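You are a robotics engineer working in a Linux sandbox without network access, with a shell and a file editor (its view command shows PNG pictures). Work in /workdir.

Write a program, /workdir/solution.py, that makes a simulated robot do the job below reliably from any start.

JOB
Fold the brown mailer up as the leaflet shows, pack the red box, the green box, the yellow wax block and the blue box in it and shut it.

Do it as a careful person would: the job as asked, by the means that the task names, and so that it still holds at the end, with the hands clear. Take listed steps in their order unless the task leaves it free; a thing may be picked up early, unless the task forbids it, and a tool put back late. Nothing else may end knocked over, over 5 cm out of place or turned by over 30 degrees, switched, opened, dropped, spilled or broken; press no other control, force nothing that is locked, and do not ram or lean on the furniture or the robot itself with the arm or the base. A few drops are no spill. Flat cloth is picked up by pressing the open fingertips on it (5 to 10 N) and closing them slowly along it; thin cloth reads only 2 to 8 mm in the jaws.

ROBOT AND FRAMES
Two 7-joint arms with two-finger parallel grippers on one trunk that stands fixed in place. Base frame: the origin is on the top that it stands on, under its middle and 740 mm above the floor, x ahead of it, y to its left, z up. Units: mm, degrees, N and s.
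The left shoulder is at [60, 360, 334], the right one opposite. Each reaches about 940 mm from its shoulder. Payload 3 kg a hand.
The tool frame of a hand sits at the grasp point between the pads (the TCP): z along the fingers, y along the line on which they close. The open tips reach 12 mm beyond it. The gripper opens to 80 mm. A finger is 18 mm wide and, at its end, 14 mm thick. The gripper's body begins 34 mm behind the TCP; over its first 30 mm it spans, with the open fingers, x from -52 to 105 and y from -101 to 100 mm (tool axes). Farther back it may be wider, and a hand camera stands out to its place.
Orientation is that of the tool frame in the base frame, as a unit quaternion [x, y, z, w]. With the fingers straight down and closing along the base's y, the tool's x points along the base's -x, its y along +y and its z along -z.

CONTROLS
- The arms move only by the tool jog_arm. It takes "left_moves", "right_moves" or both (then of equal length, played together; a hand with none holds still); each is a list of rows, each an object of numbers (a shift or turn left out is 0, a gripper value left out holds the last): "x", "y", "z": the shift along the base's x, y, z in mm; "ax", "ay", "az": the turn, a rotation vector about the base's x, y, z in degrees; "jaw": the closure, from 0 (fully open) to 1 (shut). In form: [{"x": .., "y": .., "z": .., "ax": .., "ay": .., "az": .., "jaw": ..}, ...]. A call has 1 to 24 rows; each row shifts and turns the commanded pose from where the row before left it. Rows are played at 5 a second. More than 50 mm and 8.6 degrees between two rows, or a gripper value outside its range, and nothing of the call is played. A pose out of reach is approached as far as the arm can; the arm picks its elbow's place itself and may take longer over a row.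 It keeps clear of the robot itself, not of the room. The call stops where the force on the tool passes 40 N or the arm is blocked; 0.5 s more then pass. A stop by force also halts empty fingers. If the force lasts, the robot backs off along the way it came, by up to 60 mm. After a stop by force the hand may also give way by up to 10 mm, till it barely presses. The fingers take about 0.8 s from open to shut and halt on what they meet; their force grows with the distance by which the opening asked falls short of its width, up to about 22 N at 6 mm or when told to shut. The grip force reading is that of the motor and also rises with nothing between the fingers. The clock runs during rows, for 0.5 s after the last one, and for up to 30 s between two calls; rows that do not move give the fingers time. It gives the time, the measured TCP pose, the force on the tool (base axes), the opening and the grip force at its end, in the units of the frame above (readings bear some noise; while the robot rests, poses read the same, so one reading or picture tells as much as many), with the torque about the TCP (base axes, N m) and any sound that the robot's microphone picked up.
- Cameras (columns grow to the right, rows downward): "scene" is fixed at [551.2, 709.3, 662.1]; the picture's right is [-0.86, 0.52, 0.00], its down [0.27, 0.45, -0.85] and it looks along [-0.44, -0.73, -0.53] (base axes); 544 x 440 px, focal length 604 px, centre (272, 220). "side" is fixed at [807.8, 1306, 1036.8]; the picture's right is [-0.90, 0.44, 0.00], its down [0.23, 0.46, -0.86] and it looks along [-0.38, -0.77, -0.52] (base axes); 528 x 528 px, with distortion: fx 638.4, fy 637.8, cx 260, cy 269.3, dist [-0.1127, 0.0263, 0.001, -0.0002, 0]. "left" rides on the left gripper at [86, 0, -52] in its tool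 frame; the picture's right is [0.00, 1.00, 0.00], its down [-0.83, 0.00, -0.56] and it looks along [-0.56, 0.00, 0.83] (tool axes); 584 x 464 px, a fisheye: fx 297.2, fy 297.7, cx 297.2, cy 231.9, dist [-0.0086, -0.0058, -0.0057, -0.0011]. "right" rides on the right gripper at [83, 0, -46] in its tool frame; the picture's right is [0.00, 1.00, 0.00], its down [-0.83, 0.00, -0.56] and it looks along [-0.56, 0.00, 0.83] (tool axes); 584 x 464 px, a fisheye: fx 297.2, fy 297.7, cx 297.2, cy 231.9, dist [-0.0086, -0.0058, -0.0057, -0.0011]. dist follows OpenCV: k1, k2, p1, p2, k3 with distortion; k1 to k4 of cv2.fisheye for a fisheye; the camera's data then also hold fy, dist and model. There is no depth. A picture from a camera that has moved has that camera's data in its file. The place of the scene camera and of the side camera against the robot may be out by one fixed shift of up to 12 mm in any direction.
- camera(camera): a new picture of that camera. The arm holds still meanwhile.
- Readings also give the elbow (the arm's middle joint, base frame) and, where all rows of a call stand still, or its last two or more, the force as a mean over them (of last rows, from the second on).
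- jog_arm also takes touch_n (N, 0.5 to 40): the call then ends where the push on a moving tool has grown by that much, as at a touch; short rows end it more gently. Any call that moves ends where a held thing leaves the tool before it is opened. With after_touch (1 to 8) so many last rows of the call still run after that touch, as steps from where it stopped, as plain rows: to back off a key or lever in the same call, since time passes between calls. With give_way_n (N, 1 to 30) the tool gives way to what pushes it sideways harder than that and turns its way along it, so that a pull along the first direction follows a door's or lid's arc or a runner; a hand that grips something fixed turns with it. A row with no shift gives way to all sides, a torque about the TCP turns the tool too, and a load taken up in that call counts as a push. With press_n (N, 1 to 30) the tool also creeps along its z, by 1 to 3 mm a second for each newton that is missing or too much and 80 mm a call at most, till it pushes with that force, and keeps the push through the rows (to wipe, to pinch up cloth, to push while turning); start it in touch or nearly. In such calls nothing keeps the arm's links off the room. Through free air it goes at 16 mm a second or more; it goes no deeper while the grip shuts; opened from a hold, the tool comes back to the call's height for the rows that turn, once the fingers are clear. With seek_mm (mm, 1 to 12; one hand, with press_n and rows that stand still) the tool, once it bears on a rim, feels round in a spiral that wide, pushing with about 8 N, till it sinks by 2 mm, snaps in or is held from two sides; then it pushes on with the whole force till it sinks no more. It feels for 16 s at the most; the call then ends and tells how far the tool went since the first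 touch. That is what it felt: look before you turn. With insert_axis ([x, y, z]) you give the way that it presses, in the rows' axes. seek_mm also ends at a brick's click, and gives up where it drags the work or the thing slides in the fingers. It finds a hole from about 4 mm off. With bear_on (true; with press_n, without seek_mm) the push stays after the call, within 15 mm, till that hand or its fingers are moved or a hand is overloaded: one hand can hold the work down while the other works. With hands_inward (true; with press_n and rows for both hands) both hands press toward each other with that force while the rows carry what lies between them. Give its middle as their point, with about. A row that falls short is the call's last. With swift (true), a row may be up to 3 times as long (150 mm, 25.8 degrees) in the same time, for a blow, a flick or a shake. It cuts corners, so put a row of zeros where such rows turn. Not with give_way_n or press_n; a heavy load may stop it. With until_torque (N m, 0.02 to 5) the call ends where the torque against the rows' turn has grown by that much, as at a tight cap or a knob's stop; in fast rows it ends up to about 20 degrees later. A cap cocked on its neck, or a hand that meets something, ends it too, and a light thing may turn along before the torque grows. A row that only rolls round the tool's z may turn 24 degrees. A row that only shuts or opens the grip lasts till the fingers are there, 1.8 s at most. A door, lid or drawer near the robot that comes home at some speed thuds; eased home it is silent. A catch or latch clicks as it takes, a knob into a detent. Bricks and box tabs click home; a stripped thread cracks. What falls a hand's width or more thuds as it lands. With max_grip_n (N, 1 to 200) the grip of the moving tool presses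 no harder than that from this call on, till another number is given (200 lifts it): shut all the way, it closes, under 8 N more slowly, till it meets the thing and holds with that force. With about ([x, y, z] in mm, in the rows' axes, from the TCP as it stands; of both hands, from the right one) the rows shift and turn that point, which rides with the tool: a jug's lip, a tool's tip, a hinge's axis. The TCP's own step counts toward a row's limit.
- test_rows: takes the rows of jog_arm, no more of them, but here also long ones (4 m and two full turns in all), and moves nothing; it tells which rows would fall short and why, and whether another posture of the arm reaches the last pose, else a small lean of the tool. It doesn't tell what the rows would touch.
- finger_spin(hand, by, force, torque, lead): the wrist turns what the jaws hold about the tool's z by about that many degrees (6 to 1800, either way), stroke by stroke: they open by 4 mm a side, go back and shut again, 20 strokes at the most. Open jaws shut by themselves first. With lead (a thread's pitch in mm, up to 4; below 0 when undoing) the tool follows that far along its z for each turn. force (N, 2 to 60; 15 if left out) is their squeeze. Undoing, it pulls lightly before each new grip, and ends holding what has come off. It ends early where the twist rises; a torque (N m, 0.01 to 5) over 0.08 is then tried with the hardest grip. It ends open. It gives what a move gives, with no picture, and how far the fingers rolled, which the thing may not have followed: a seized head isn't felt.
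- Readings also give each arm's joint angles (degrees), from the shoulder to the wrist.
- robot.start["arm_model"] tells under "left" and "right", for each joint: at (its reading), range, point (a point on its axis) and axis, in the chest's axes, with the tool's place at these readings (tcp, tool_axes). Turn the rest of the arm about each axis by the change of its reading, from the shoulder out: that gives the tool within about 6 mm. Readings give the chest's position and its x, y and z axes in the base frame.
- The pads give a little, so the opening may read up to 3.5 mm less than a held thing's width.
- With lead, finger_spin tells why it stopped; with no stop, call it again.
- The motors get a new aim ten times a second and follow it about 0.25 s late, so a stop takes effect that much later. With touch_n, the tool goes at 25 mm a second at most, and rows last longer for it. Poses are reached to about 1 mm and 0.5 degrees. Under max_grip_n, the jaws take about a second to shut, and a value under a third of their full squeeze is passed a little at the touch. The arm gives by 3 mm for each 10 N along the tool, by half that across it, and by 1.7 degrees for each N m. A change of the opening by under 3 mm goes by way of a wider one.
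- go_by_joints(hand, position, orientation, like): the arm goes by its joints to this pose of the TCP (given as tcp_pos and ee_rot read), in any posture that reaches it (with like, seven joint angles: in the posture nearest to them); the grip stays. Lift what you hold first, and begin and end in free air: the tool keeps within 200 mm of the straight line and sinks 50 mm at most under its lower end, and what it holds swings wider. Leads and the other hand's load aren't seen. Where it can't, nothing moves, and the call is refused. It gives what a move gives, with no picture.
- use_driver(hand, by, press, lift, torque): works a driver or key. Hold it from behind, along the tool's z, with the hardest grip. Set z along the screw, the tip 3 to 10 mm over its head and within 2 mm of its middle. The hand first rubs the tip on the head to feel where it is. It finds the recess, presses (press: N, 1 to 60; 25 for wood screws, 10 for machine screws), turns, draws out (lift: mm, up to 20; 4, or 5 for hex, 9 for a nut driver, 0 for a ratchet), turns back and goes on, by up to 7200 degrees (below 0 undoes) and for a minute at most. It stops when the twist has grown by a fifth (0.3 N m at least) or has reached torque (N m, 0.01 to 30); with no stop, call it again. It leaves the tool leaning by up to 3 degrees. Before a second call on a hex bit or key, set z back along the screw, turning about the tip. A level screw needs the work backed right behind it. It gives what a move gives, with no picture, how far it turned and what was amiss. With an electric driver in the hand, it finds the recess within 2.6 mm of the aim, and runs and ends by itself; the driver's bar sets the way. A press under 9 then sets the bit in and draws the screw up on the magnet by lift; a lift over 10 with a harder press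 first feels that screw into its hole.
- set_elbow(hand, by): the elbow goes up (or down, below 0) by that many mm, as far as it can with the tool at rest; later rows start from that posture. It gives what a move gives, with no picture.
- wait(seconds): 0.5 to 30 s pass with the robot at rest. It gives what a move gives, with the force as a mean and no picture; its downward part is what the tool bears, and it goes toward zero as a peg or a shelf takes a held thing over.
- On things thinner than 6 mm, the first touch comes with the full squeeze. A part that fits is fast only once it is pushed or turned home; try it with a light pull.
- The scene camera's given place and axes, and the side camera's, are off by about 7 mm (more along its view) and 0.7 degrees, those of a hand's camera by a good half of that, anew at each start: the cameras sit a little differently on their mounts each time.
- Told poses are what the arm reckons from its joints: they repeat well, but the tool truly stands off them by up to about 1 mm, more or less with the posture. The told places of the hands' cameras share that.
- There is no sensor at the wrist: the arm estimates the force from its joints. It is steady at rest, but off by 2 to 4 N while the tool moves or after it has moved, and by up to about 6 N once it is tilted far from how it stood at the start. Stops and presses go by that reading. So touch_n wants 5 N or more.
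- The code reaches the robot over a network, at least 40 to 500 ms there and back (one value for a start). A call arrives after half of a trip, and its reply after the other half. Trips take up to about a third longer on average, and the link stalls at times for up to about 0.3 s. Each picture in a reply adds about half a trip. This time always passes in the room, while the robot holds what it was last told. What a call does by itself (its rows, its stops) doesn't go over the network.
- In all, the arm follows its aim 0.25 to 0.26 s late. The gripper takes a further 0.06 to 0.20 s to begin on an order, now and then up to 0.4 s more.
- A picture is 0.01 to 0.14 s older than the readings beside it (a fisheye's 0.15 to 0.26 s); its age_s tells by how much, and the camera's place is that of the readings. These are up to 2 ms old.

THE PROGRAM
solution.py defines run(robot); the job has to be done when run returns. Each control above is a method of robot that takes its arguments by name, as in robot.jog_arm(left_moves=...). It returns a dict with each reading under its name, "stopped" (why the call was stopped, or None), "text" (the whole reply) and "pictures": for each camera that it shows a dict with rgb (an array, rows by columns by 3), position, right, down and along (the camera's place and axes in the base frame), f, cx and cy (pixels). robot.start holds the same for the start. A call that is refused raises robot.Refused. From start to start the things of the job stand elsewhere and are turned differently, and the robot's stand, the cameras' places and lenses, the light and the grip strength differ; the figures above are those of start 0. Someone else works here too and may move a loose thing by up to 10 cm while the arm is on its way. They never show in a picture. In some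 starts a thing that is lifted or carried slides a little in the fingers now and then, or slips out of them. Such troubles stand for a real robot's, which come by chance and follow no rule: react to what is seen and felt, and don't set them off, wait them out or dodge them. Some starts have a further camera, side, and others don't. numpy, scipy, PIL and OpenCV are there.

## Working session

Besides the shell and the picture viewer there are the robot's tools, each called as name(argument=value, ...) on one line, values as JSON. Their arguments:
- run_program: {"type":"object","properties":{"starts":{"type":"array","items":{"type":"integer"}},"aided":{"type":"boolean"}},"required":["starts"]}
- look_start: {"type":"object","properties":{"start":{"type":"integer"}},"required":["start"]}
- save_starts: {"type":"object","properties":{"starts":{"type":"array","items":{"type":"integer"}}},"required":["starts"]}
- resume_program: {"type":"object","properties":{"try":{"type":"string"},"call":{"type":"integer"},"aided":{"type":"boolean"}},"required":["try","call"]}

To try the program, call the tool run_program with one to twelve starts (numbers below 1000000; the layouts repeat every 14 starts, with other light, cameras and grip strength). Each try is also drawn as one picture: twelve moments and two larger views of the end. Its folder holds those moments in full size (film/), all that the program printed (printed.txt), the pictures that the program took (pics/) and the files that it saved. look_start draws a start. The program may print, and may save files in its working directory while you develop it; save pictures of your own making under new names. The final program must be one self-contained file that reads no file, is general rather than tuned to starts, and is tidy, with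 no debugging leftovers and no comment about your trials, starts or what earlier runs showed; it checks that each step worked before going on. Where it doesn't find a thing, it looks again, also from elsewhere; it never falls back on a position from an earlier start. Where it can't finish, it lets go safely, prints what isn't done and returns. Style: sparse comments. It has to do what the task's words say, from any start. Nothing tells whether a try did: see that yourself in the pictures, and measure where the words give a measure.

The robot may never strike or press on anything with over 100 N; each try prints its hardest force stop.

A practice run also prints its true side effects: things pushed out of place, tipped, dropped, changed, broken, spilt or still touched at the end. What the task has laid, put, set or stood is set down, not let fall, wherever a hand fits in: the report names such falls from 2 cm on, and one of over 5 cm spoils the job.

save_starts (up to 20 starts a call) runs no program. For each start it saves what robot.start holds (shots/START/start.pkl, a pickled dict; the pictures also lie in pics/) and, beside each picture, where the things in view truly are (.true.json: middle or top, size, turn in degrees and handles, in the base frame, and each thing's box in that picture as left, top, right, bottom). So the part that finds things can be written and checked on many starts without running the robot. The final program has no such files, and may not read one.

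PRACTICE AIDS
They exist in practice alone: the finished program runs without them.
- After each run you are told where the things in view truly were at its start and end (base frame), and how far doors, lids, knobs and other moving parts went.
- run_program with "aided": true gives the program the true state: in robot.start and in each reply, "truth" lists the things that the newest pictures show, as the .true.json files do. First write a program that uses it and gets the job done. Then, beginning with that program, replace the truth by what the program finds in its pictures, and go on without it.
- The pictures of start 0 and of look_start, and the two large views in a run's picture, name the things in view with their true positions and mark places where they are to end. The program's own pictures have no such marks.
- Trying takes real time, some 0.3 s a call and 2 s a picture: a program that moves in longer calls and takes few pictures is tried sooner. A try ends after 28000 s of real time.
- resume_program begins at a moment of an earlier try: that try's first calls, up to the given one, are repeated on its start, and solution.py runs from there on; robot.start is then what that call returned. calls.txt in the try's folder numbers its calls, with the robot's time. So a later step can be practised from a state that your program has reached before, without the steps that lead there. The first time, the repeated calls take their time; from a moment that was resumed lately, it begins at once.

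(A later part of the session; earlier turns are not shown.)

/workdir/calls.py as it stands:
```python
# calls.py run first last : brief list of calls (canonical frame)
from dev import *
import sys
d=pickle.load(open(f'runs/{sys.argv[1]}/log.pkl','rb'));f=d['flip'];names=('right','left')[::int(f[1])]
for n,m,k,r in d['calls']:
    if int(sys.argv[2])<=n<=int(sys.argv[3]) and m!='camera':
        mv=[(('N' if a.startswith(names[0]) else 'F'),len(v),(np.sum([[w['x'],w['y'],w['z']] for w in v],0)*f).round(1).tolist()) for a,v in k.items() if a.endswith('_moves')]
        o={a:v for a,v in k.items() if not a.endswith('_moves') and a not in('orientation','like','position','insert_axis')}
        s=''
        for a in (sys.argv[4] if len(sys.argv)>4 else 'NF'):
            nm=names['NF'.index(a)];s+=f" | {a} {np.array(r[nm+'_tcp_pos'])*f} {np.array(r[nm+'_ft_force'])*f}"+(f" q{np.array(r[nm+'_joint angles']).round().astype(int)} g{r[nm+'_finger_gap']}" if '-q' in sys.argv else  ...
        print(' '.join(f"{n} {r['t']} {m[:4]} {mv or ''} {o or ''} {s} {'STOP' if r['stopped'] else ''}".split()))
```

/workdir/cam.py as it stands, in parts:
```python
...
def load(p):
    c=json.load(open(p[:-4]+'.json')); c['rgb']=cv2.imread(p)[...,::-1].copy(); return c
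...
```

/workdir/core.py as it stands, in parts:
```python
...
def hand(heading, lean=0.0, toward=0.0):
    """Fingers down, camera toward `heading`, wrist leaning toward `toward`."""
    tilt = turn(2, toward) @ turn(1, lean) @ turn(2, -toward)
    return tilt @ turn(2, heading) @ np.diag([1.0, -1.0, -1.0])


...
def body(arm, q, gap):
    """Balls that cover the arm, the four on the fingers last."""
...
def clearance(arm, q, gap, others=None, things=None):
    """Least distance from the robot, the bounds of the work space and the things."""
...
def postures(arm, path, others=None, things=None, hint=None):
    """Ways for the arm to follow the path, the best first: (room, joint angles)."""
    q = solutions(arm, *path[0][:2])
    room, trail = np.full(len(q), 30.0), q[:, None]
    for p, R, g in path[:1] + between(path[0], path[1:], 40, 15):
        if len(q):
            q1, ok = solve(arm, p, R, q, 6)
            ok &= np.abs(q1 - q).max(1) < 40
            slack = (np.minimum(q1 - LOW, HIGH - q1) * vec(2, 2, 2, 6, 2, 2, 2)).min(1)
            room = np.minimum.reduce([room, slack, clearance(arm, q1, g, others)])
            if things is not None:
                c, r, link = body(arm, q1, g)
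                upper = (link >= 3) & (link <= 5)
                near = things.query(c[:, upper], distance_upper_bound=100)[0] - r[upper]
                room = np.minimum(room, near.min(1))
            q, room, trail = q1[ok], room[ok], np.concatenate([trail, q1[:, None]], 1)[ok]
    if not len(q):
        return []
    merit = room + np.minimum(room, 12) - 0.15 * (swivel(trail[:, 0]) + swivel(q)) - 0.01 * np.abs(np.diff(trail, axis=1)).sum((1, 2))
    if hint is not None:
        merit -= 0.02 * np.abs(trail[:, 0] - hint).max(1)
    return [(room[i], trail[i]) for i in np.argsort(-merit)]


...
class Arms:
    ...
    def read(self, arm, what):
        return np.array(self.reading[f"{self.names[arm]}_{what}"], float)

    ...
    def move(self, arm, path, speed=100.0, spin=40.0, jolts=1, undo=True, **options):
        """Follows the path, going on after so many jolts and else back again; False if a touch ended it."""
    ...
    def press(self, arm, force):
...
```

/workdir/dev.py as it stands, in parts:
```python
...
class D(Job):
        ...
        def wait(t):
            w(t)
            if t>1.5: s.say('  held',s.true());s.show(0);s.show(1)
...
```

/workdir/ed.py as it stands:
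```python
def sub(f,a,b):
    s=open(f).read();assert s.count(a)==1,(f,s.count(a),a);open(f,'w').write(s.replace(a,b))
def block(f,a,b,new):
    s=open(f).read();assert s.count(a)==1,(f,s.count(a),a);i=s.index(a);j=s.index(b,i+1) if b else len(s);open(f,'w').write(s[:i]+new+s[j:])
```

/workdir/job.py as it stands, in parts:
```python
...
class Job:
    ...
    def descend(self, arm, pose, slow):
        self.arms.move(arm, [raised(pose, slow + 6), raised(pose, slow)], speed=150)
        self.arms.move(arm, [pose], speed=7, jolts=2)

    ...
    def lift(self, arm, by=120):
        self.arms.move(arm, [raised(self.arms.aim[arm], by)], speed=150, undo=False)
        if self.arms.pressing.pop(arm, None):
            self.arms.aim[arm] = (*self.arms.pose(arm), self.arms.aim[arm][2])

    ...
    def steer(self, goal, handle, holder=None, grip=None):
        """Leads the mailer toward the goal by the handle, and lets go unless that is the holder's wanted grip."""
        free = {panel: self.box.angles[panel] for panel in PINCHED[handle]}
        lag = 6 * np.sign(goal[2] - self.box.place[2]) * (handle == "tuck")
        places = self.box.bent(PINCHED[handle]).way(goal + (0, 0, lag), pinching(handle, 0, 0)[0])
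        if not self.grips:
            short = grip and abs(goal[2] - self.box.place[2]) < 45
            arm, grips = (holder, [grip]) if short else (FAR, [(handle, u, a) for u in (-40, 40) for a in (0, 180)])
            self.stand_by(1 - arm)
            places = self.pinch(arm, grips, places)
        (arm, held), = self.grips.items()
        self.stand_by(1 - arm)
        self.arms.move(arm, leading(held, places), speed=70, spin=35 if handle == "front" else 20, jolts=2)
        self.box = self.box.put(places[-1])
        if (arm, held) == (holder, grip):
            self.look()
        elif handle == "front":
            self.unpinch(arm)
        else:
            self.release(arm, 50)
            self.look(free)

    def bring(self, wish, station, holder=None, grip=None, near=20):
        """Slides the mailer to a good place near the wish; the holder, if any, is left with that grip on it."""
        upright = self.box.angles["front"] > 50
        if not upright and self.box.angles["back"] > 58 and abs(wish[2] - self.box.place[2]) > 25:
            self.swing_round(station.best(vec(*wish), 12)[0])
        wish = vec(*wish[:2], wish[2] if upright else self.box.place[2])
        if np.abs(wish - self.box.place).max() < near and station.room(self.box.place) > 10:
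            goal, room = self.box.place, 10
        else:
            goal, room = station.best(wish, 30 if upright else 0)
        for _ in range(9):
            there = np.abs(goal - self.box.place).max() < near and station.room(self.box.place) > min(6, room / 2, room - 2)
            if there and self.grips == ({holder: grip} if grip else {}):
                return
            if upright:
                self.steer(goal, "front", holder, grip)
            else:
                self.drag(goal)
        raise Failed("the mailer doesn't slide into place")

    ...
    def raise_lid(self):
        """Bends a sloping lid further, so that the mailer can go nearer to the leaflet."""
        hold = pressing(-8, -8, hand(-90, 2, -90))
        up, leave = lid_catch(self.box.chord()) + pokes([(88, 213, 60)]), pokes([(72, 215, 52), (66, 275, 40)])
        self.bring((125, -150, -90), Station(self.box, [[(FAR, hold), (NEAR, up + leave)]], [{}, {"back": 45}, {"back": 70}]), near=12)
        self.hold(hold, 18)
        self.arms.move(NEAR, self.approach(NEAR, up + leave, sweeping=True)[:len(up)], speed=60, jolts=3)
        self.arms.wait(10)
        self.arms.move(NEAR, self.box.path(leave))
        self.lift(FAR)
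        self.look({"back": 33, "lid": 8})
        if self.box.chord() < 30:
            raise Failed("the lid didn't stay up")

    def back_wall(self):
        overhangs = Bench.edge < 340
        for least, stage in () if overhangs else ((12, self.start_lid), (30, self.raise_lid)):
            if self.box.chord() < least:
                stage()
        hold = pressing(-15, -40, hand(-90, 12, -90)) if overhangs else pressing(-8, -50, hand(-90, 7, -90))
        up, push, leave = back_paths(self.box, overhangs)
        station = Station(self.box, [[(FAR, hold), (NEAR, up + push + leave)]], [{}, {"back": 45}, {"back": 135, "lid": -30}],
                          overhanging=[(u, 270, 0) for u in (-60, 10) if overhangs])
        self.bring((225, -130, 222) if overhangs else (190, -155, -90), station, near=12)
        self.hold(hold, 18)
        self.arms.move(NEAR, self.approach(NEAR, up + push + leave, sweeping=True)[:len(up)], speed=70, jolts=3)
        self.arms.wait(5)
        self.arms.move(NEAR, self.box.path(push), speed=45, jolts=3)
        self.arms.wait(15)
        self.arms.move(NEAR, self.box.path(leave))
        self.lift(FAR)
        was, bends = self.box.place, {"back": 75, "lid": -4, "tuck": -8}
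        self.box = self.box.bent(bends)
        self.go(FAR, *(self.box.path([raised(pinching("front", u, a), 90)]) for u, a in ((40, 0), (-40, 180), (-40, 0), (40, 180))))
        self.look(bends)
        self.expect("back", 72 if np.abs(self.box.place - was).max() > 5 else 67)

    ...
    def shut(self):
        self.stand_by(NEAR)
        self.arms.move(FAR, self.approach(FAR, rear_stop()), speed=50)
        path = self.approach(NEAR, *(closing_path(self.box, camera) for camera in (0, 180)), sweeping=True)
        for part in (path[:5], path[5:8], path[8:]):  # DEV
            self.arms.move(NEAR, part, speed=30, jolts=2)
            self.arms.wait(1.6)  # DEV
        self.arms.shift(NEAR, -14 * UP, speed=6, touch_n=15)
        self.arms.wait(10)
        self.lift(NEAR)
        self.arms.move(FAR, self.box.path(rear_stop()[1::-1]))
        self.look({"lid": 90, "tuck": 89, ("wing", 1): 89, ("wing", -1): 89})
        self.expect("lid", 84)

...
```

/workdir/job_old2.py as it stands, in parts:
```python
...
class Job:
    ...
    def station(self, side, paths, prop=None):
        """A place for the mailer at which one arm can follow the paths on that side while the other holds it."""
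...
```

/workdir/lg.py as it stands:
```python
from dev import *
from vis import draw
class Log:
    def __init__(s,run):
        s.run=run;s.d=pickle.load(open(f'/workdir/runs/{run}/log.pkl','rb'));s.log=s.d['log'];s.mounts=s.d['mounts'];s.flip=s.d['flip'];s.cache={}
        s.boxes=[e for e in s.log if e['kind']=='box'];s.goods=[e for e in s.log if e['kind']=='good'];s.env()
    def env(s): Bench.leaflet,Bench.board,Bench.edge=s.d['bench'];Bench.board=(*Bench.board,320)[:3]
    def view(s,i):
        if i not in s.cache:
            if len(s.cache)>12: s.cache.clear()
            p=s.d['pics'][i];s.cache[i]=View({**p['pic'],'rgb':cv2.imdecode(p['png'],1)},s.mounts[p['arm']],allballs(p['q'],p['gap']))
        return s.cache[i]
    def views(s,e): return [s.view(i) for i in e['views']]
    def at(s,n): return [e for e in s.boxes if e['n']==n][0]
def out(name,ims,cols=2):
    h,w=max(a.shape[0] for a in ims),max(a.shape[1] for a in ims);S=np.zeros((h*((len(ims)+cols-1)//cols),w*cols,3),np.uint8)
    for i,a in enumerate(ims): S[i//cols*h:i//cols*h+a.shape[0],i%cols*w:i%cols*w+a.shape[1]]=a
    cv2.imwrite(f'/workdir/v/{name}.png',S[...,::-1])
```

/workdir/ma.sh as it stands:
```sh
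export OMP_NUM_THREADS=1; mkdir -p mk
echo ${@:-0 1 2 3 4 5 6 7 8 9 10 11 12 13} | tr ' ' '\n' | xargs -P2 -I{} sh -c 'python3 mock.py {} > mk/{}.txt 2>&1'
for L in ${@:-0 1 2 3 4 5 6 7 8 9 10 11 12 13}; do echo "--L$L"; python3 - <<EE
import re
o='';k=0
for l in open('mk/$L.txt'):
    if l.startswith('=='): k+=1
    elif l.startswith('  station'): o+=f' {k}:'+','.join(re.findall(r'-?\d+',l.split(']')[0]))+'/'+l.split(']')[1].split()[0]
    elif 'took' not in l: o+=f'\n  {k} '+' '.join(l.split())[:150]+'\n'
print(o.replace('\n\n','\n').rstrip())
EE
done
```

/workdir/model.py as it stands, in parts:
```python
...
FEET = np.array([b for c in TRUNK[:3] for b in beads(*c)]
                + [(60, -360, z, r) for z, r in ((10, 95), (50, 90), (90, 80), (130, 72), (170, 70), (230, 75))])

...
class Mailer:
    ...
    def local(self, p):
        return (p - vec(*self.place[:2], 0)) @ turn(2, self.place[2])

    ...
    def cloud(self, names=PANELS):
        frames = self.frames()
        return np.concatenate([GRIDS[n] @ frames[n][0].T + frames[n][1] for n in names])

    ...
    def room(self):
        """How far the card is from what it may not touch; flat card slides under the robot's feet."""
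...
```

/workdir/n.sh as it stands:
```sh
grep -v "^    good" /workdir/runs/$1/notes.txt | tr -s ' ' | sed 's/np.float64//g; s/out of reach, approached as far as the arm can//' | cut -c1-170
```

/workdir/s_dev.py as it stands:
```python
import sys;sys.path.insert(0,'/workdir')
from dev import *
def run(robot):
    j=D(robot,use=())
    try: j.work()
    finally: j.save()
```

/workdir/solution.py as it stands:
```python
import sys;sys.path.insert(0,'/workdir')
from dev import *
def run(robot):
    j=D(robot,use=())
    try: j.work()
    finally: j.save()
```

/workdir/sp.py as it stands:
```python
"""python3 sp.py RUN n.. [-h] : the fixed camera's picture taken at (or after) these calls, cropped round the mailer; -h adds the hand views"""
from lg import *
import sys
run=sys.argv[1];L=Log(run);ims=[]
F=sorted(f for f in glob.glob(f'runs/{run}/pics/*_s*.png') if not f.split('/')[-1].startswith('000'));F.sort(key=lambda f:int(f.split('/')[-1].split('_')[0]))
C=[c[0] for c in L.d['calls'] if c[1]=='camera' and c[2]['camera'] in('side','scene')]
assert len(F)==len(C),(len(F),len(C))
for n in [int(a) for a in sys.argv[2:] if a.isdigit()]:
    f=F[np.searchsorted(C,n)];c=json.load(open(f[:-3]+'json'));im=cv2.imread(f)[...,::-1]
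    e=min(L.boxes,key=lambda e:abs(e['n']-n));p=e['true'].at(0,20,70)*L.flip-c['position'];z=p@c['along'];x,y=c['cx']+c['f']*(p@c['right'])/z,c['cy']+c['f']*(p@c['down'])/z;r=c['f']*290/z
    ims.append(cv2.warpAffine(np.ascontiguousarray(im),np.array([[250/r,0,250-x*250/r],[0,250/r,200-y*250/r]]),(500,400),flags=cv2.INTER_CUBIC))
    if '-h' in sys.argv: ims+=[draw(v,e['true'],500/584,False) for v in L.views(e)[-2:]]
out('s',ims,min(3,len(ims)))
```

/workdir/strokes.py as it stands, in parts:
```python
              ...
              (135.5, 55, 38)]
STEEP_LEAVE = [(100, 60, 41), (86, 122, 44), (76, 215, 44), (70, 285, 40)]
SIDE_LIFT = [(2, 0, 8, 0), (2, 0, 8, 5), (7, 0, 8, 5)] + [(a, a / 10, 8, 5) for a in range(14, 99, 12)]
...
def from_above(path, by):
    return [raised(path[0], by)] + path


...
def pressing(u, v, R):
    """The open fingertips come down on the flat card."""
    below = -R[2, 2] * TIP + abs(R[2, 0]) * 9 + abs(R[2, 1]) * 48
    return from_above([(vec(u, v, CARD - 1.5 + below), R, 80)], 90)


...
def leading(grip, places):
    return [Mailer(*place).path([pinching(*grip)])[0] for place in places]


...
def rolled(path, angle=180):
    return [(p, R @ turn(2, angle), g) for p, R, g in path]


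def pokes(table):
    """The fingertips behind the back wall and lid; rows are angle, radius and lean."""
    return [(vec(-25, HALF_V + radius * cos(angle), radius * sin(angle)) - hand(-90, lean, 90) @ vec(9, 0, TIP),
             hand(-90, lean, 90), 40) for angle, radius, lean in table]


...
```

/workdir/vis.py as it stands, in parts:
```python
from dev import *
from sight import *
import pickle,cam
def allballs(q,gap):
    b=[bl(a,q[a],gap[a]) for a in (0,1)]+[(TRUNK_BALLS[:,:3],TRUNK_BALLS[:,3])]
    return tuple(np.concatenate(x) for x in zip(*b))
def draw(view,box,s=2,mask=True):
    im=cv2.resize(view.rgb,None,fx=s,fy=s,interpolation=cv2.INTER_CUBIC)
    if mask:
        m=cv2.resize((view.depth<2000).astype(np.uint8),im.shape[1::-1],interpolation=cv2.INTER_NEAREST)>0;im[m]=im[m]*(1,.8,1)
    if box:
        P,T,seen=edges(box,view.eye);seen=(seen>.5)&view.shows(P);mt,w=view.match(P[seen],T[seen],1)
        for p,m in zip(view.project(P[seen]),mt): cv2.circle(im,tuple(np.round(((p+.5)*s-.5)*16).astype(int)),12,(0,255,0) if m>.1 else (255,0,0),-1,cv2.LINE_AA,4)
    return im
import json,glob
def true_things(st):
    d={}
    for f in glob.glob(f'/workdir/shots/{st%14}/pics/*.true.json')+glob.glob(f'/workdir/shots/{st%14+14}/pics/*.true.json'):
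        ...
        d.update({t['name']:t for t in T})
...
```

```bash
cd /workdir && cat > t.py <<'E'
from lg import *
L=Log('074_start18')
for e in L.boxes:
    if e['n'] in (306,312,338,344):
        p=L.d['pics'][e['views'][0]];b=e['true']
        c,r,link=body(0,p['q'][0][None],3)
        for name in PANELS:
            P=b.cloud([name]);d=np.linalg.norm(c[0][:,None]-P,axis=-1)-r[:,None];i,j=np.unravel_index(d.argmin(),d.shape)
            if d.min()<45: print(e['n'],name,round(d.min()),link[i],P[j])
        print(p['q'][0],b.tilt)
E
python3 t.py; python3 sp.py 074_start18 306 312 333; python3 calls.py 074_start18 297 309 N -q | cut -c1-200
```

```text
306 front 32 6 [ 281.7 -190.    63.8]
306 ('front ear', -1) 42 6 [ 282.8 -213.8   61.9]
306 ('wing', -1) 30 0 [ 105.7 -269.7  148.6]
[ -11.3  -22.9   61.3  172.9   65.1   32.3 -103.8] 0
312 floor 37 6 [ 324.  -251.     1.5]
312 front -7 6 [ 325.3 -247.9   48.4]
312 ('front ear', -1) 16 6 [ 317.2 -278.7   62. ]
312 ('wing', -1) 27 0 [  91.9 -266.5  125.1]
[ -26.     8.8   50.7  170.4   40.6    4.7 -103.1] 6
338 front 33 6 [ 328.9 -247.9   63.9]
338 ('front ear', -1) 43 6 [ 320.6 -278.6   61.9]
338 ('wing', -1) 28 0 [  97.8 -267.1  129.2]
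[ -27.1  -20.2   60.3  171.9   63.1   29.6 -100.9] 0
344 floor 36 6 [ 324.4 -247.2    1.5]
344 front -4 6 [ 328.8 -244.9   48.2]
344 ('front ear', -1) 19 6 [ 321.1 -275.8   47.6]
344 ('wing', -1) 28 0 [  97.9 -268.1  128.7]
[-27.9   9.9  53.2 170.8  39.1   2.4 -95. ] 0
298 680.2 go_b {'hand': 'right'} | N [ 328.6 -170.1 124.2] [-0.3 1.7 -0.1] q[ 9 -2 22 154 15 50 16] g70.1
299 682.2 go_b {'hand': 'right'} | N [ 328.6 -170.3 124.2] [-0.9 1.4 0.4] q[ 9 -2 22 154 15 50 15] g70.1
300 683.6 jog_ [('F', 1, [0.0, 0.0, 0.0])] | N [ 328.6 -170.3 124.2] [-0.9 0.7 0.5] q[ 9 -2 22 154 15 50 15] g70.1
301 687.6 go_b {'hand': 'left'} | N [ 278.7 -186.6 110. ] [-1.6 -1.9 -1.2] q[ -11 -23 61 173 65 32 -104] g70.1
302 688.9 jog_ [('N', 1, [0.0, -0.0, -0.0])] | N [ 278.8 -186.6 110. ] [-2.2 -2.1 -0.6] q[ -11 -23 61 173 65 32 -104] g60.2
303 690.2 wait {'seconds': 0.5} | N [ 278.8 -186.6 110. ] [-2.1 -1.9 -0.9] q[ -11 -23 61 173 65 32 -104] g60.2
307 697.0 jog_ [('N', 9, [1.7, 2.5, -60.1])] | N [ 280.6 -184.2 50.1] [-1.2 -0.5 -0.6] q[-18 11 60 172 47 0 -97] g2.9
308 699.3 jog_ [('N', 7, [48.9, -68.0, 0.0])] | N [ 329.7 -251.3 49.9] [-1.8 6. 2.6] q[ -26 9 51 170 41 5 -103] g6.4
309 700.6 wait {'seconds': 0.5} | N [ 329.6 -251.8 50. ] [-3.3 5.4 2. ] q[ -26 9 51 170 41 5 -103] g6.4
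```

View /workdir/v/s.png

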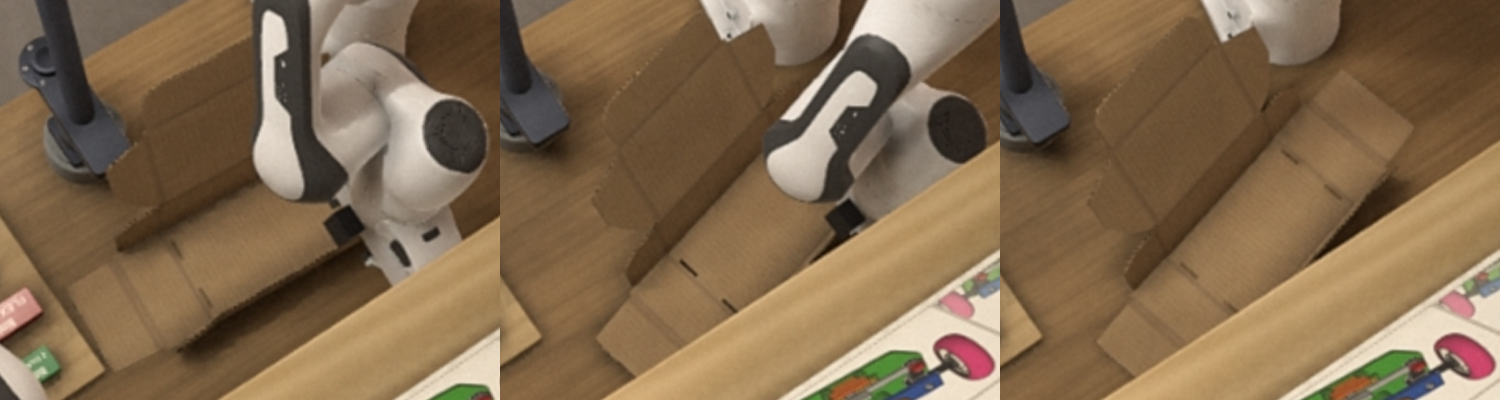

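```bash
cd /workdir && cat > t.py <<'E'
from lg import *
best={}
for f in sorted(glob.glob('runs/0[5-7]*/log.pkl')):
    run=f.split('/')[1]
    try: d=pickle.load(open(f,'rb'))
    except Exception as e: continue
    for e in d['log']:
        if isinstance(e,dict) and e.get('kind')=='box':
            b=e['true']
            if getattr(b,'tilt',0): continue
            P=b.cloud()-(60,-360,0);r=np.hypot(P[:,0],P[:,1])
            for k in np.unique((P[:,2]+14)//20):
                m=(P[:,2]+14)//20==k;i=np.flatnonzero(m)[r[m].argmin()]
                best.setdefault(int(k),{}).setdefault(run,[]).append((round(r[i]),round(np.degrees(np.arctan2(P[i,1],P[i,0]))),e['n']))
for k in sorted(best): print(k*20-14,sorted((min(v),run[:3]+run[9:]) for run,v in best[k].items())[:4])
E
python3 t.py; ./n.sh 074_start26 | grep -v "^ [NF] " | grep -v "^ saw" | cut -c1-160 | sed -n 18,60p
```

```text
#141 t289 approach/hold/back_wall [ 184. -157. -87.] 
#150 t315 held [ 183. -157. -87.] tilt1 back=94 lid=10
#155 t347 held [ 181. -158. -87.] back=134 lid=-37
#163 t359 back_wall [ 181. -158. -87.] back=73 lid=-16 tuck=-0
#164 t359 back_wall [ 181. -158. -87.] 
WITHDRAW the mailer isn't seen where it should be
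#185 t402 find_mailer [ 181. -158. -87.] 
#191 t430 approach/hold/back_wall [ 181. -158. -87.] 
#199 t455 held [ 181. -159. -87.] back=110 lid=-11
#204 t486 held [ 180. -159. -87.] back=135 lid=-39
#212 t498 back_wall [ 180. -159. -87.] back=74 lid=-17
== raising the front wall 212
#220 t525 pinch/steer/swing_round [ 180. -159. -87.] 
#228 t540 steer/swing_round/bring/front_wall [ 195. -161. -27.] 
#234 t551 pinch/steer/swing_round [ 195. -161. -27.] 
#243 t572 steer/swing_round/bring/front_wall [ 262. -156. 90.] back=79 tuck=1
#248 t577 pinch/steer/swing_round [ 263. -156. 90.] 
#256 t590 steer/swing_round/bring/front_wall [ 259. -163. 78.] back=84
#261 t595 pinch/steer/swing_round [ 259. -163. 78.] 
#269 t607 steer/swing_round/bring/front_wall [ 263. -155. 89.] back=80
#275 t616 approach/drag/bring [ 263. -155. 89.] 
#283 t628 drag/bring/front_wall [ 246. -154. 87.] back=85 wing-=2
#288 t634 approach/hold/front_wall [ 246. -154. 87.] 
#303 t664 held [ 243. -154. 85.] front=4 back=80 lid=-13
#308 t667 front_wall [ 243. -154. 86.] 
#318 t685 held [ 242. -154. 85.] front=50
#323 t688 front_wall [ 242. -154. 85.] front=24
#327 t714 held [ 241. -154. 85.] front=145 fe+=-24 fe-=-22
#333 t720 front_wall [ 244. -152. 85.] tilt2 front=86 lid=-15 fe+=-10 outer+=2 fe-=-9
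== folding a pair of ears in 333
#341 t746 pinch/steer/bring [ 245. -151. 85.] tilt2 
#347 t755 steer/bring/present/ears [ 264. -178. 100.] tilt1 back=74 lid=-17
#352 t760 steer/bring/present/ears [ 264. -178. 100.] tilt1 
#357 t765 steer/bring/present/ears [ 264. -178. 100.] tilt1 
#362 t770 steer/bring/present/ears [ 264. -178. 100.] tilt1 
#367 t774 steer/bring/present/ears [ 264. -178. 100.] tilt1 
#372 t779 steer/bring/present/ears [ 264. -178. 100.] tilt1 
#377 t784 steer/bring/present/ears [ 264. -178. 100.] tilt1 
#382 t789 steer/bring/present/ears [ 264. -178. 100.] tilt1 
#387 t794 steer/bring/present/ears [ 264. -178. 100.] tilt1 
WITHDRAW the mailer doesn't slide into place
#407 t820 find_mailer [ 266. -178. 101.] 
#412 t850 pinch/steer/bring [ 266. -178. 101.] Traceback (most recent call last):
  File "/workdir/t.py", line 7, in <module>
    for e in d['log']:
             ~^^^^^^^
TypeError: list indices must be integers or slices, not str
```

```bash
cd /workdir && sed -i "s/    for e in d\['log'\]:/    for e in (d['log'] if isinstance(d,dict) else []):/" t.py && python3 t.py; tail -5 runs/074_start26/printed.txt | cut -c1-300
```

```text
-14 [((1, -81, 53), '07426'), ((1, 36, 16), '0664'), ((1, 36, 16), '0704'), ((1, 36, 43), '07418')]
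6 [((109, 59, 196), '0704'), ((111, 41, 93), '0664'), ((113, 28, 323), '07426'), ((115, 44, 96), '07418')]
26 [((108, 62, 196), '0704'), ((111, 29, 323), '07426'), ((116, 42, 287), '07418'), ((117, 22, 155), '0702')]
46 [((109, 60, 532), '0704'), ((110, 29, 323), '07426'), ((115, 42, 287), '07418'), ((117, 10, 152), '07417')]
66 [((125, 28, 152), '07417'), ((125, 50, 431), '07418'), ((126, 27, 165), '0706'), ((127, 28, 307), '07439')]
86 [((103, 56, 431), '07418'), ((117, 26, 152), '07417'), ((117, 35, 222), '07012'), ((118, 34, 142), '0706')]
106 [((99, 64, 431), '07418'), ((101, 42, 308), '07426'), ((107, 19, 152), '07417'), ((107, 19, 175), '0706')]
126 [((95, 45, 308), '07426'), ((99, 67, 354), '07418'), ((101, 20, 175), '0706'), ((102, 19, 166), '07417')]
146 [((93, 47, 308), '07426'), ((99, 20, 175), '0706'), ((100, 20, 166), '07417'), ((100, 22, 146), '07439')]
166 [((92, 44, 554), '07426'), ((99, 51, 223), '0621'), ((111, 41, 175), '06211'), ((112, 35, 166), '07417')]
186 [((86, 47, 554), '07426'), ((93, 53, 223), '0621'), ((101, 44, 195), '06211'), ((104, 42, 199), '0662')]
206 [((85, 54, 554), '07426'), ((93, 60, 223), '0621'), ((100, 52, 175), '06211'), ((103, 48, 199), '0662')]
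226 [((115, 57, 146), '0662'), ((118, 53, 126), '0666'), ((121, 53, 142), '06211'), ((122, 57, 165), '0706')]
While raising the back wall, the mailer isn't seen where it should be; trying again.
While folding a pair of ears in, the mailer doesn't slide into place; trying again.
While folding a pair of ears in, the mailer doesn't slide into place; trying again.
While folding a pair of ears in, the mailer doesn't slide into place; trying again.
Stopped: the mailer doesn't slide into place. Not done: folding a pair of ears in, raising a side wall, rolling a side wall in, turning the mailer for packing, packing the red box, packing the green box, packing the yellow wax block, packing the blue box, bending the wings, bending the tuck flap, fo
```

```bash
cd /workdir && cat > t.py <<'E'
from lg import *
for run,n,pl,a in (('074_start18',171,(185,-158,-93),{'back':135,'lid':-35}),('074_start26',154,(181,-158,-87),{'back':134,'lid':-37})):
    L=Log(run);r=[c[3] for c in L.d['calls'] if c[0]<=n and 'left_joint angles' in c[3]][-1];b=Mailer(*pl,a)
    q=np.array(r['right_joint angles']);c,r,link=body(1,q[None],80);print(q)
    for l in (3,4,5,6):
      for name in ('lid','tuck',('wing',1),('wing',-1)):
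        P=b.cloud([name]);d=(np.linalg.norm(c[0][:,None]-P,axis=-1)-r[:,None])+999*(link!=l)[:,None];i,j=np.unravel_index(d.argmin(),d.shape)
        if d.min()<45: print(' ',name,round(d.min()),link[i],b.local(P[j]),b.local(c[0][i]),r[i])
E
python3 t.py; grep -h "held.*back=13" runs/07[04]*/notes.txt | cut -c1-120
```

```text
[ 82.2  30.5  -1.4 132.  -20.4  16.9  97.1]
  lid 31 4 [-92.   -2.5 167.7] [-94.7 -62.1 223. ] 50.0
  tuck 4 4 [-79.1 -11.2 216.8] [-94.7 -62.1 223. ] 50.0
  ('wing', -1) 38 4 [-92.   -1.1 159.8] [-94.7 -62.1 223. ] 50.0
  lid 18 5 [ -7.7  -2.5 167.7] [ -7.2 -66.5 162.4] 46.0
  tuck 7 5 [-63.3 -12.4 223.8] [-65.6 -65.9 222.7] 47.0
  ('wing', -1) 41 5 [-92.   -1.1 159.8] [-94.7 -62.1 223. ] 47.0
  lid 12 6 [-7.7  9.6 99.3] [ -6.7 -24.2  93.9] 22.0
  tuck 41 6 [-87.   -2.5 167.7] [-92.2 -64.1 147.3] 24.0
  ('wing', 1) 45 6 [ 92.    8.1 107.4] [ 65.  -58.7  92.1] 29.0
  ('wing', -1) 40 6 [-92.    9.5  99.9] [-79.  -57.6  91.7] 29.0
[ 83.3  30.9  -1.5 131.1 -18.7  18.4 102.8]
  lid 30 4 [-92.    4.7 169.4] [-95.2 -54.8 223.1] 50.0
  tuck 6 4 [-79.1  -1.4 218.9] [-95.2 -54.8 223.1] 50.0
  ('wing', -1) 36 4 [-92.    5.7 161.5] [-95.2 -54.8 223.1] 50.0
  lid 26 5 [ -7.7   4.7 169.4] [ -9.4 -67.3 161.2] 46.0
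  tuck 9 5 [-79.1  -1.4 218.9] [-95.2 -54.8 223.1] 47.0
  ('wing', -1) 39 5 [-92.    5.7 161.5] [-95.2 -54.8 223.1] 47.0
  lid 17 6 [ -7.7  13.2 100.4] [ -9.5 -25.1  92.6] 22.0
  ('wing', -1) 45 6 [-92.   13.1 101.1] [-81.5 -59.2  90.8] 29.0
#119 t235   held [ 227. -130.  222.]  back=138 lid=-28 tuck=-12 be+=-6 be-=-6
#158 t323   held [ 189. -153.  -92.]  back=135 lid=-40 be-=-2
#120 t289   held [ 224. -130.  222.]  back=137 lid=-28 tuck=-12 be-=-5
#172 t394   held [ 185. -158.  -93.]  back=135 lid=-35
#155 t347   held [ 181. -158.  -87.]  back=134 lid=-37
#204 t486   held [ 180. -159.  -87.]  back=135 lid=-39
#122 t303   held [ 224. -131.  222.]  back=137 lid=-28 tuck=-13 be+=-5 be-=-5
```

```bash
cd /workdir && cat > t.py <<'E'
from ed import *
sub('model.py','((10, 95), (50, 90), (90, 80), (130, 72), (170, 70), (230, 75))','((10, 95), (50, 93), (90, 93), (130, 92), (170, 84), (230, 75))')
sub('job.py','''            there = np.abs(goal - self.box.place).max() < near and station.room(self.box.place) > min(6, room / 2, room - 2)
''','''            off = np.abs((goal - self.box.place) * (1, 1, 2)).max()
            there = off < 4 or off < 2 * near and station.room(self.box.place) > min(6, room / 2, room - 2)
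''')
sub('job.py','''there = off < 4 or off < 2 * near and station''','''there = off < 4 or off < near and station''')
sub('job.py','''            off = np.abs((goal - self.box.place) * (1, 1, 2)).max()
            there = off < 4 or off < near and''','''            off = np.abs(goal - self.box.place)
            there = (off < (4, 4, 2)).all() or off.max() < near and''')
sub('core.py','''room = np.minimum.reduce([room, slack, clearance(arm, q1, g, others)])''','''room = np.minimum.reduce([room, slack, 2 * (88 - np.abs(q1[:, 2])), clearance(arm, q1, g, others)])''')
sub('job.py','''{"back": 75, "lid": -4, "tuck": -8}''','''{"back": 75, "lid": -4, "tuck": -8} if overhangs else {"back": 74, "lid": -15}''')
E
python3 t.py; time ./ma.sh 1 4 12 3
```

```text
--L1
 2:119,-170,-99/5.5
  2 plan F 0 [ 156.6 -169.9 14.1] 6
  2 plan N 0 [ 294.4 -197.8 216.1] 6
 2:170,-172,-99/11.7 2:201,-170,-99/10.6 3:274,-165,78/7.5
  3 way [([274.0, -165.0, 84.0], 3)]
  3 steered [ 203.9 -169.8 -47.2]
  3 way [([274.0, -165.0, 84.0], 3)]
  3 steered [ 254. -166.4 78. ]
 3:274,-165,78/7.5 4:295,-213,88/9.3
  4 way [([295.0, -213.0, 88.0], 3)]
 5:295,-195,88/12.0 6:280,-53,90/7.1 7:260,-105,112/12.0 9:265,-105,88/12.0 10:238,-45,-86/7.4
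  19 The mailer is folded, packed and shut.
  19 964.9 438
--L4
 2:66,-110,-96/7.5 2:125,-128,-96/12.0 2:179,-155,-96/12.0 3:210,-120,78/7.7
  3 steered [ 166.9 -165.9 -45.2]
  3 steered [ 196.4 -107.5 28.3]
  3 steered [ 196.4 -107.5 78. ]
 3:210,-120,78/7.7 4:265,-154,82/6.2
  4 way [([265.0, -154.0, 82.0], 2)]
  4 Stopped: the right arm finds no free way. Not done: folding a pair of ears in, raising a side wall, rolling a side wall in, turning the mailer for pac
  4 379.8 160
--L12
 2:70,-140,-88/11.1 2:125,-150,-88/12.0 2:182,-155,-88/10.4 3:251,-150,84/1.4
  3 way [([215.0, -139.0, 60.0], 5), ([243.0, -151.0, 70.0], 3), ([251.0, -150.0, 90.0], -4)]
  3 steered [ 181.5 -155. -34.7]
  3 way [([223.0, -151.0, 61.0], 3), ([240.0, -151.0, 71.0], 0), ([251.0, -150.0, 90.0], -4)]
  3 steered [ 231.1 -151.4 84. ]
 3:251,-150,84/1.4 4:265,-180,100/9.2
  4 way [([265.0, -180.0, 100.0], 5)]
 5:280,-180,94/12.0 6:250,-53,96/4.7
  6 plan N 0 [ 246.4 -217.5 107.1] 5
 7:260,-105,112/12.0 9:265,-105,88/12.0 10:223,-60,-86/6.8
  19 plan F 0 [304.4 15.9 58. ] 7
  19 The mailer is folded, packed and shut.
  19 987.6 447
--L3
 2:241,-165,98/12.0 3:225,-130,222/12.0 4:280,-183,88/12.0 6:295,-34,132/10.5
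  6 way [([295.0, -34.0, 132.0], 5)]
  6 way [([295.0, -34.0, 132.0], 5)]
 7:260,-105,112/12.0 9:265,-105,88/12.0 10:238,-45,-86/7.4
  19 The mailer is folded, packed and shut.
  19 816.2 371
real	3m9.577s
user	5m23.760s
sys	0m1.839s
```

```bash
cd /workdir && cat > t.py <<'E'
from ed import *
sub('strokes.py','STEEP_LEAVE = [(100, 60, 41), (86, 122, 44), (76, 215, 44), (70, 285, 40)]','''STEEP_LEAVE = [(100, 60, 41), (86, 122, 44), (70, 205, 44), (70, 285, 40)]
STRAIGHTEN = [(70, 205, 44), (84, 200, 48), (97, 200, 52)]''')
sub('job.py','''        self.arms.move(NEAR, self.box.path(leave))
        self.lift(FAR)
        was, bends = self.box.place, {"back": 75, "lid": -4, "tuck": -8} if overhangs else {"back": 74, "lid": -15}
''','''        if not overhangs:
            self.arms.move(NEAR, self.box.path(leave[:-1]))
            self.straighten_lid()
        self.arms.move(NEAR, self.box.path(leave if overhangs else leave[-1:]))
        self.lift(FAR)
        was, bends = self.box.place, {"back": 75, "lid": -4, "tuck": -8 * overhangs}
''')
sub('job.py','''    def back_wall(self):
''','''    def straighten_lid(self):
        """Bends a lid that has leant on the holder's wrist straight again, over the holder's hand."""
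        path = self.box.path(rolled(pokes(STRAIGHTEN)))
        self.lift(FAR, 12)
        self.descend(FAR, self.box.path(pressing(-8, 31, hand(-90, 18, -90)))[1], 5)
        self.arms.press(FAR, 15)
        self.arms.move(NEAR, path, speed=70)
        self.arms.wait(6)
        self.arms.move(NEAR, path[::-1])

    def back_wall(self):
''')
E
python3 t.py; time ./ma.sh 1 4 12 11
```

```text
--L1
 2:119,-170,-99/5.5
  2 plan F 0 [ 156.6 -169.9 14.1] 6
  2 plan N 0 [ 294.4 -197.8 216.1] 6
 2:170,-172,-99/11.7 2:201,-170,-99/10.6 3:255,-165,90/7.7
  3 way [([255.0, -165.0, 96.0], 4)]
  3 steered [ 200.7 -170. -36.8]
  3 way [([255.0, -165.0, 96.0], 4)]
  3 steered [ 235.1 -166.8 90. ]
 3:255,-165,90/7.7 4:280,-217,88/10.0 6:280,-53,90/7.1 7:260,-105,112/12.0 9:261,-105,88/12.0 10:238,-45,-86/7.4
  19 The mailer is folded, packed and shut.
  19 984.9 447
--L4
 2:66,-110,-96/7.5 2:125,-128,-96/12.0 2:179,-155,-96/12.0 3:210,-120,78/7.7
  3 steered [ 166.9 -165.9 -45.2]
  3 steered [ 196.4 -107.5 28.3]
  3 steered [ 196.4 -107.5 78. ]
 3:210,-120,78/7.7 4:250,-161,94/12.0
  4 Stopped: the right arm finds no free way. Not done: folding a pair of ears in, raising a side wall, rolling a side wall in, turning the mailer for pac
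  4 396.8 168
--L12
 2:70,-140,-88/11.1 2:125,-150,-88/12.0 2:182,-155,-88/10.4 3:255,-161,78/7.7
  3 way [([223.0, -148.0, 65.0], 1), ([251.0, -173.0, 74.0], 1)]
  3 steered [ 181.5 -155. -36.7]
  3 way [([232.0, -148.0, 65.0], 4), ([249.0, -161.0, 75.0], 1)]
  3 steered [ 235.1 -159.4 78. ]
 3:255,-161,78/7.7 4:265,-180,100/9.2
  4 MOCK tight 157 N 39 0 [ 304.9 -243.2 109.9] [ -25. -27. 64. 174. 69. 35. -104.] {'slack': 0}
  4 plan N 0 [ 343. -237.3 139.9] 0
  4 MOCK tight 159 N 39 0 [ 305.7 -243.4 49.9] [ -34. 11. 64. 173. 52. -1. -100.] {'slack': 0}
 5:280,-180,94/12.0 6:250,-53,96/4.7
  6 plan N 0 [ 246.4 -217.5 107.1] 5
 7:260,-105,112/12.0 9:261,-105,88/12.0 10:223,-60,-86/6.8
  19 plan F 0 [304.4 15.9 58. ] 7
  19 The mailer is folded, packed and shut.
  19 1007.2 456
--L11
 2:271,-165,61/12.0 3:225,-130,222/12.0 4:280,-183,88/12.0 6:280,-15,126/12.0 7:260,-105,112/12.0 9:265,-105,88/12.0 10:238,-45,-86/7.4
  19 The mailer is folded, packed and shut.
  19 827.6 373
real	3m25.888s
user	5m46.289s
sys	0m2.035s
```

```bash
cd /workdir && cat > t.py <<'E'
from ed import *
sub('job.py','''            short = grip and abs(goal[2] - self.box.place[2]) < 45
''','''            short = grip and abs(goal[2] - self.box.place[2]) < 45
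            if short and np.abs(goal - self.box.place).max() > 8:
                short = any(room > 3 for room, _ in postures(holder, from_above(leading(grip, [self.box.place] + places), 70)))
''')
E
python3 t.py
cat > build.py <<'E'
import re
out='"""Folds the mailer, packs the four goods in it and shuts it."""\n'
for f in ('core','model','sight','strokes','job'):
    s=open(f+'.py').read()
    out+=re.sub(r'^from (core|model|sight|strokes) import \*\n','',s).rstrip('\n')+'\n'
assert 'DEV' not in out
open('final.py','w').write(out)
E
python3 - <<'E'
from ed import *
sub('job.py','''        for part in (path[:5], path[5:8], path[8:]):  # DEV
            self.arms.move(NEAR, part, speed=30, jolts=2)
            self.arms.wait(1.6)  # DEV
''','''        self.arms.move(NEAR, path[:5], speed=30, jolts=2)
        self.arms.move(NEAR, path[5:8], speed=30, jolts=2)
        self.arms.wait(2)
        self.arms.move(NEAR, path[8:], speed=30, jolts=2)
''')
E
python3 build.py; wc final.py; python3 -m pyflakes final.py 2>&1 | head; time ./ma.sh 4 12
```

```text
 1885 11952 92032 final.py
python3.13: No module named pyflakes
--L4
 2:66,-110,-96/7.5 2:125,-128,-96/12.0 2:179,-155,-96/12.0 3:210,-120,78/7.7
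  3 steered [ 166.9 -165.9 -45.2]
  3 steered [ 196.4 -107.5 28.3]
  3 steered [ 196.4 -107.5 78. ]
 3:210,-120,78/7.7 4:250,-161,94/12.0 6:205,0,102/7.3
  6 way [([205.0, 0.0, 102.0], 1)]
  6 way [([205.0, 0.0, 102.0], 1)]
 7:267,-131,106/11.9 8:275,-94,106/12.0 9:261,-105,88/12.0 10:238,-45,-86/7.4
  19 The mailer is folded, packed and shut.
  19 1038.8 473
--L12
 2:70,-140,-88/11.1 2:125,-150,-88/12.0 2:182,-155,-88/10.4 3:255,-161,78/7.7
  3 way [([223.0, -148.0, 65.0], 1), ([251.0, -173.0, 74.0], 1)]
  3 steered [ 181.5 -155. -36.7]
  3 way [([232.0, -148.0, 65.0], 4), ([249.0, -161.0, 75.0], 1)]
  3 steered [ 235.1 -159.4 78. ]
 3:255,-161,78/7.7 4:265,-180,100/9.2
  4 plan F 0 [263.4 -18. 112. ] 4
  4 MOCK tight 174 F 1 23 [271.9 -66.6 42. ] [ 63. 23. 0. 140. -0. 17. -106.] {'other': 1}
  4 MOCK tight 176 F 0 23 [263.4 -18. 112. ] [ 61. 6. 0. 151. -0. 23. -108.] {'other': 0}
 5:280,-180,94/12.0 6:250,-53,96/4.7
  6 plan N 0 [ 246.4 -217.5 107.1] 5
 7:260,-105,112/12.0 9:261,-105,88/12.0 10:223,-60,-86/6.8
  19 plan F 0 [304.4 15.9 58. ] 7
  19 The mailer is folded, packed and shut.
  19 1021.8 464
real	2m36.176s
user	4m22.402s
sys	0m1.317s
```

```bash
cd /workdir && cp s_dev.py solution.py
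```

```text
(no output)
```

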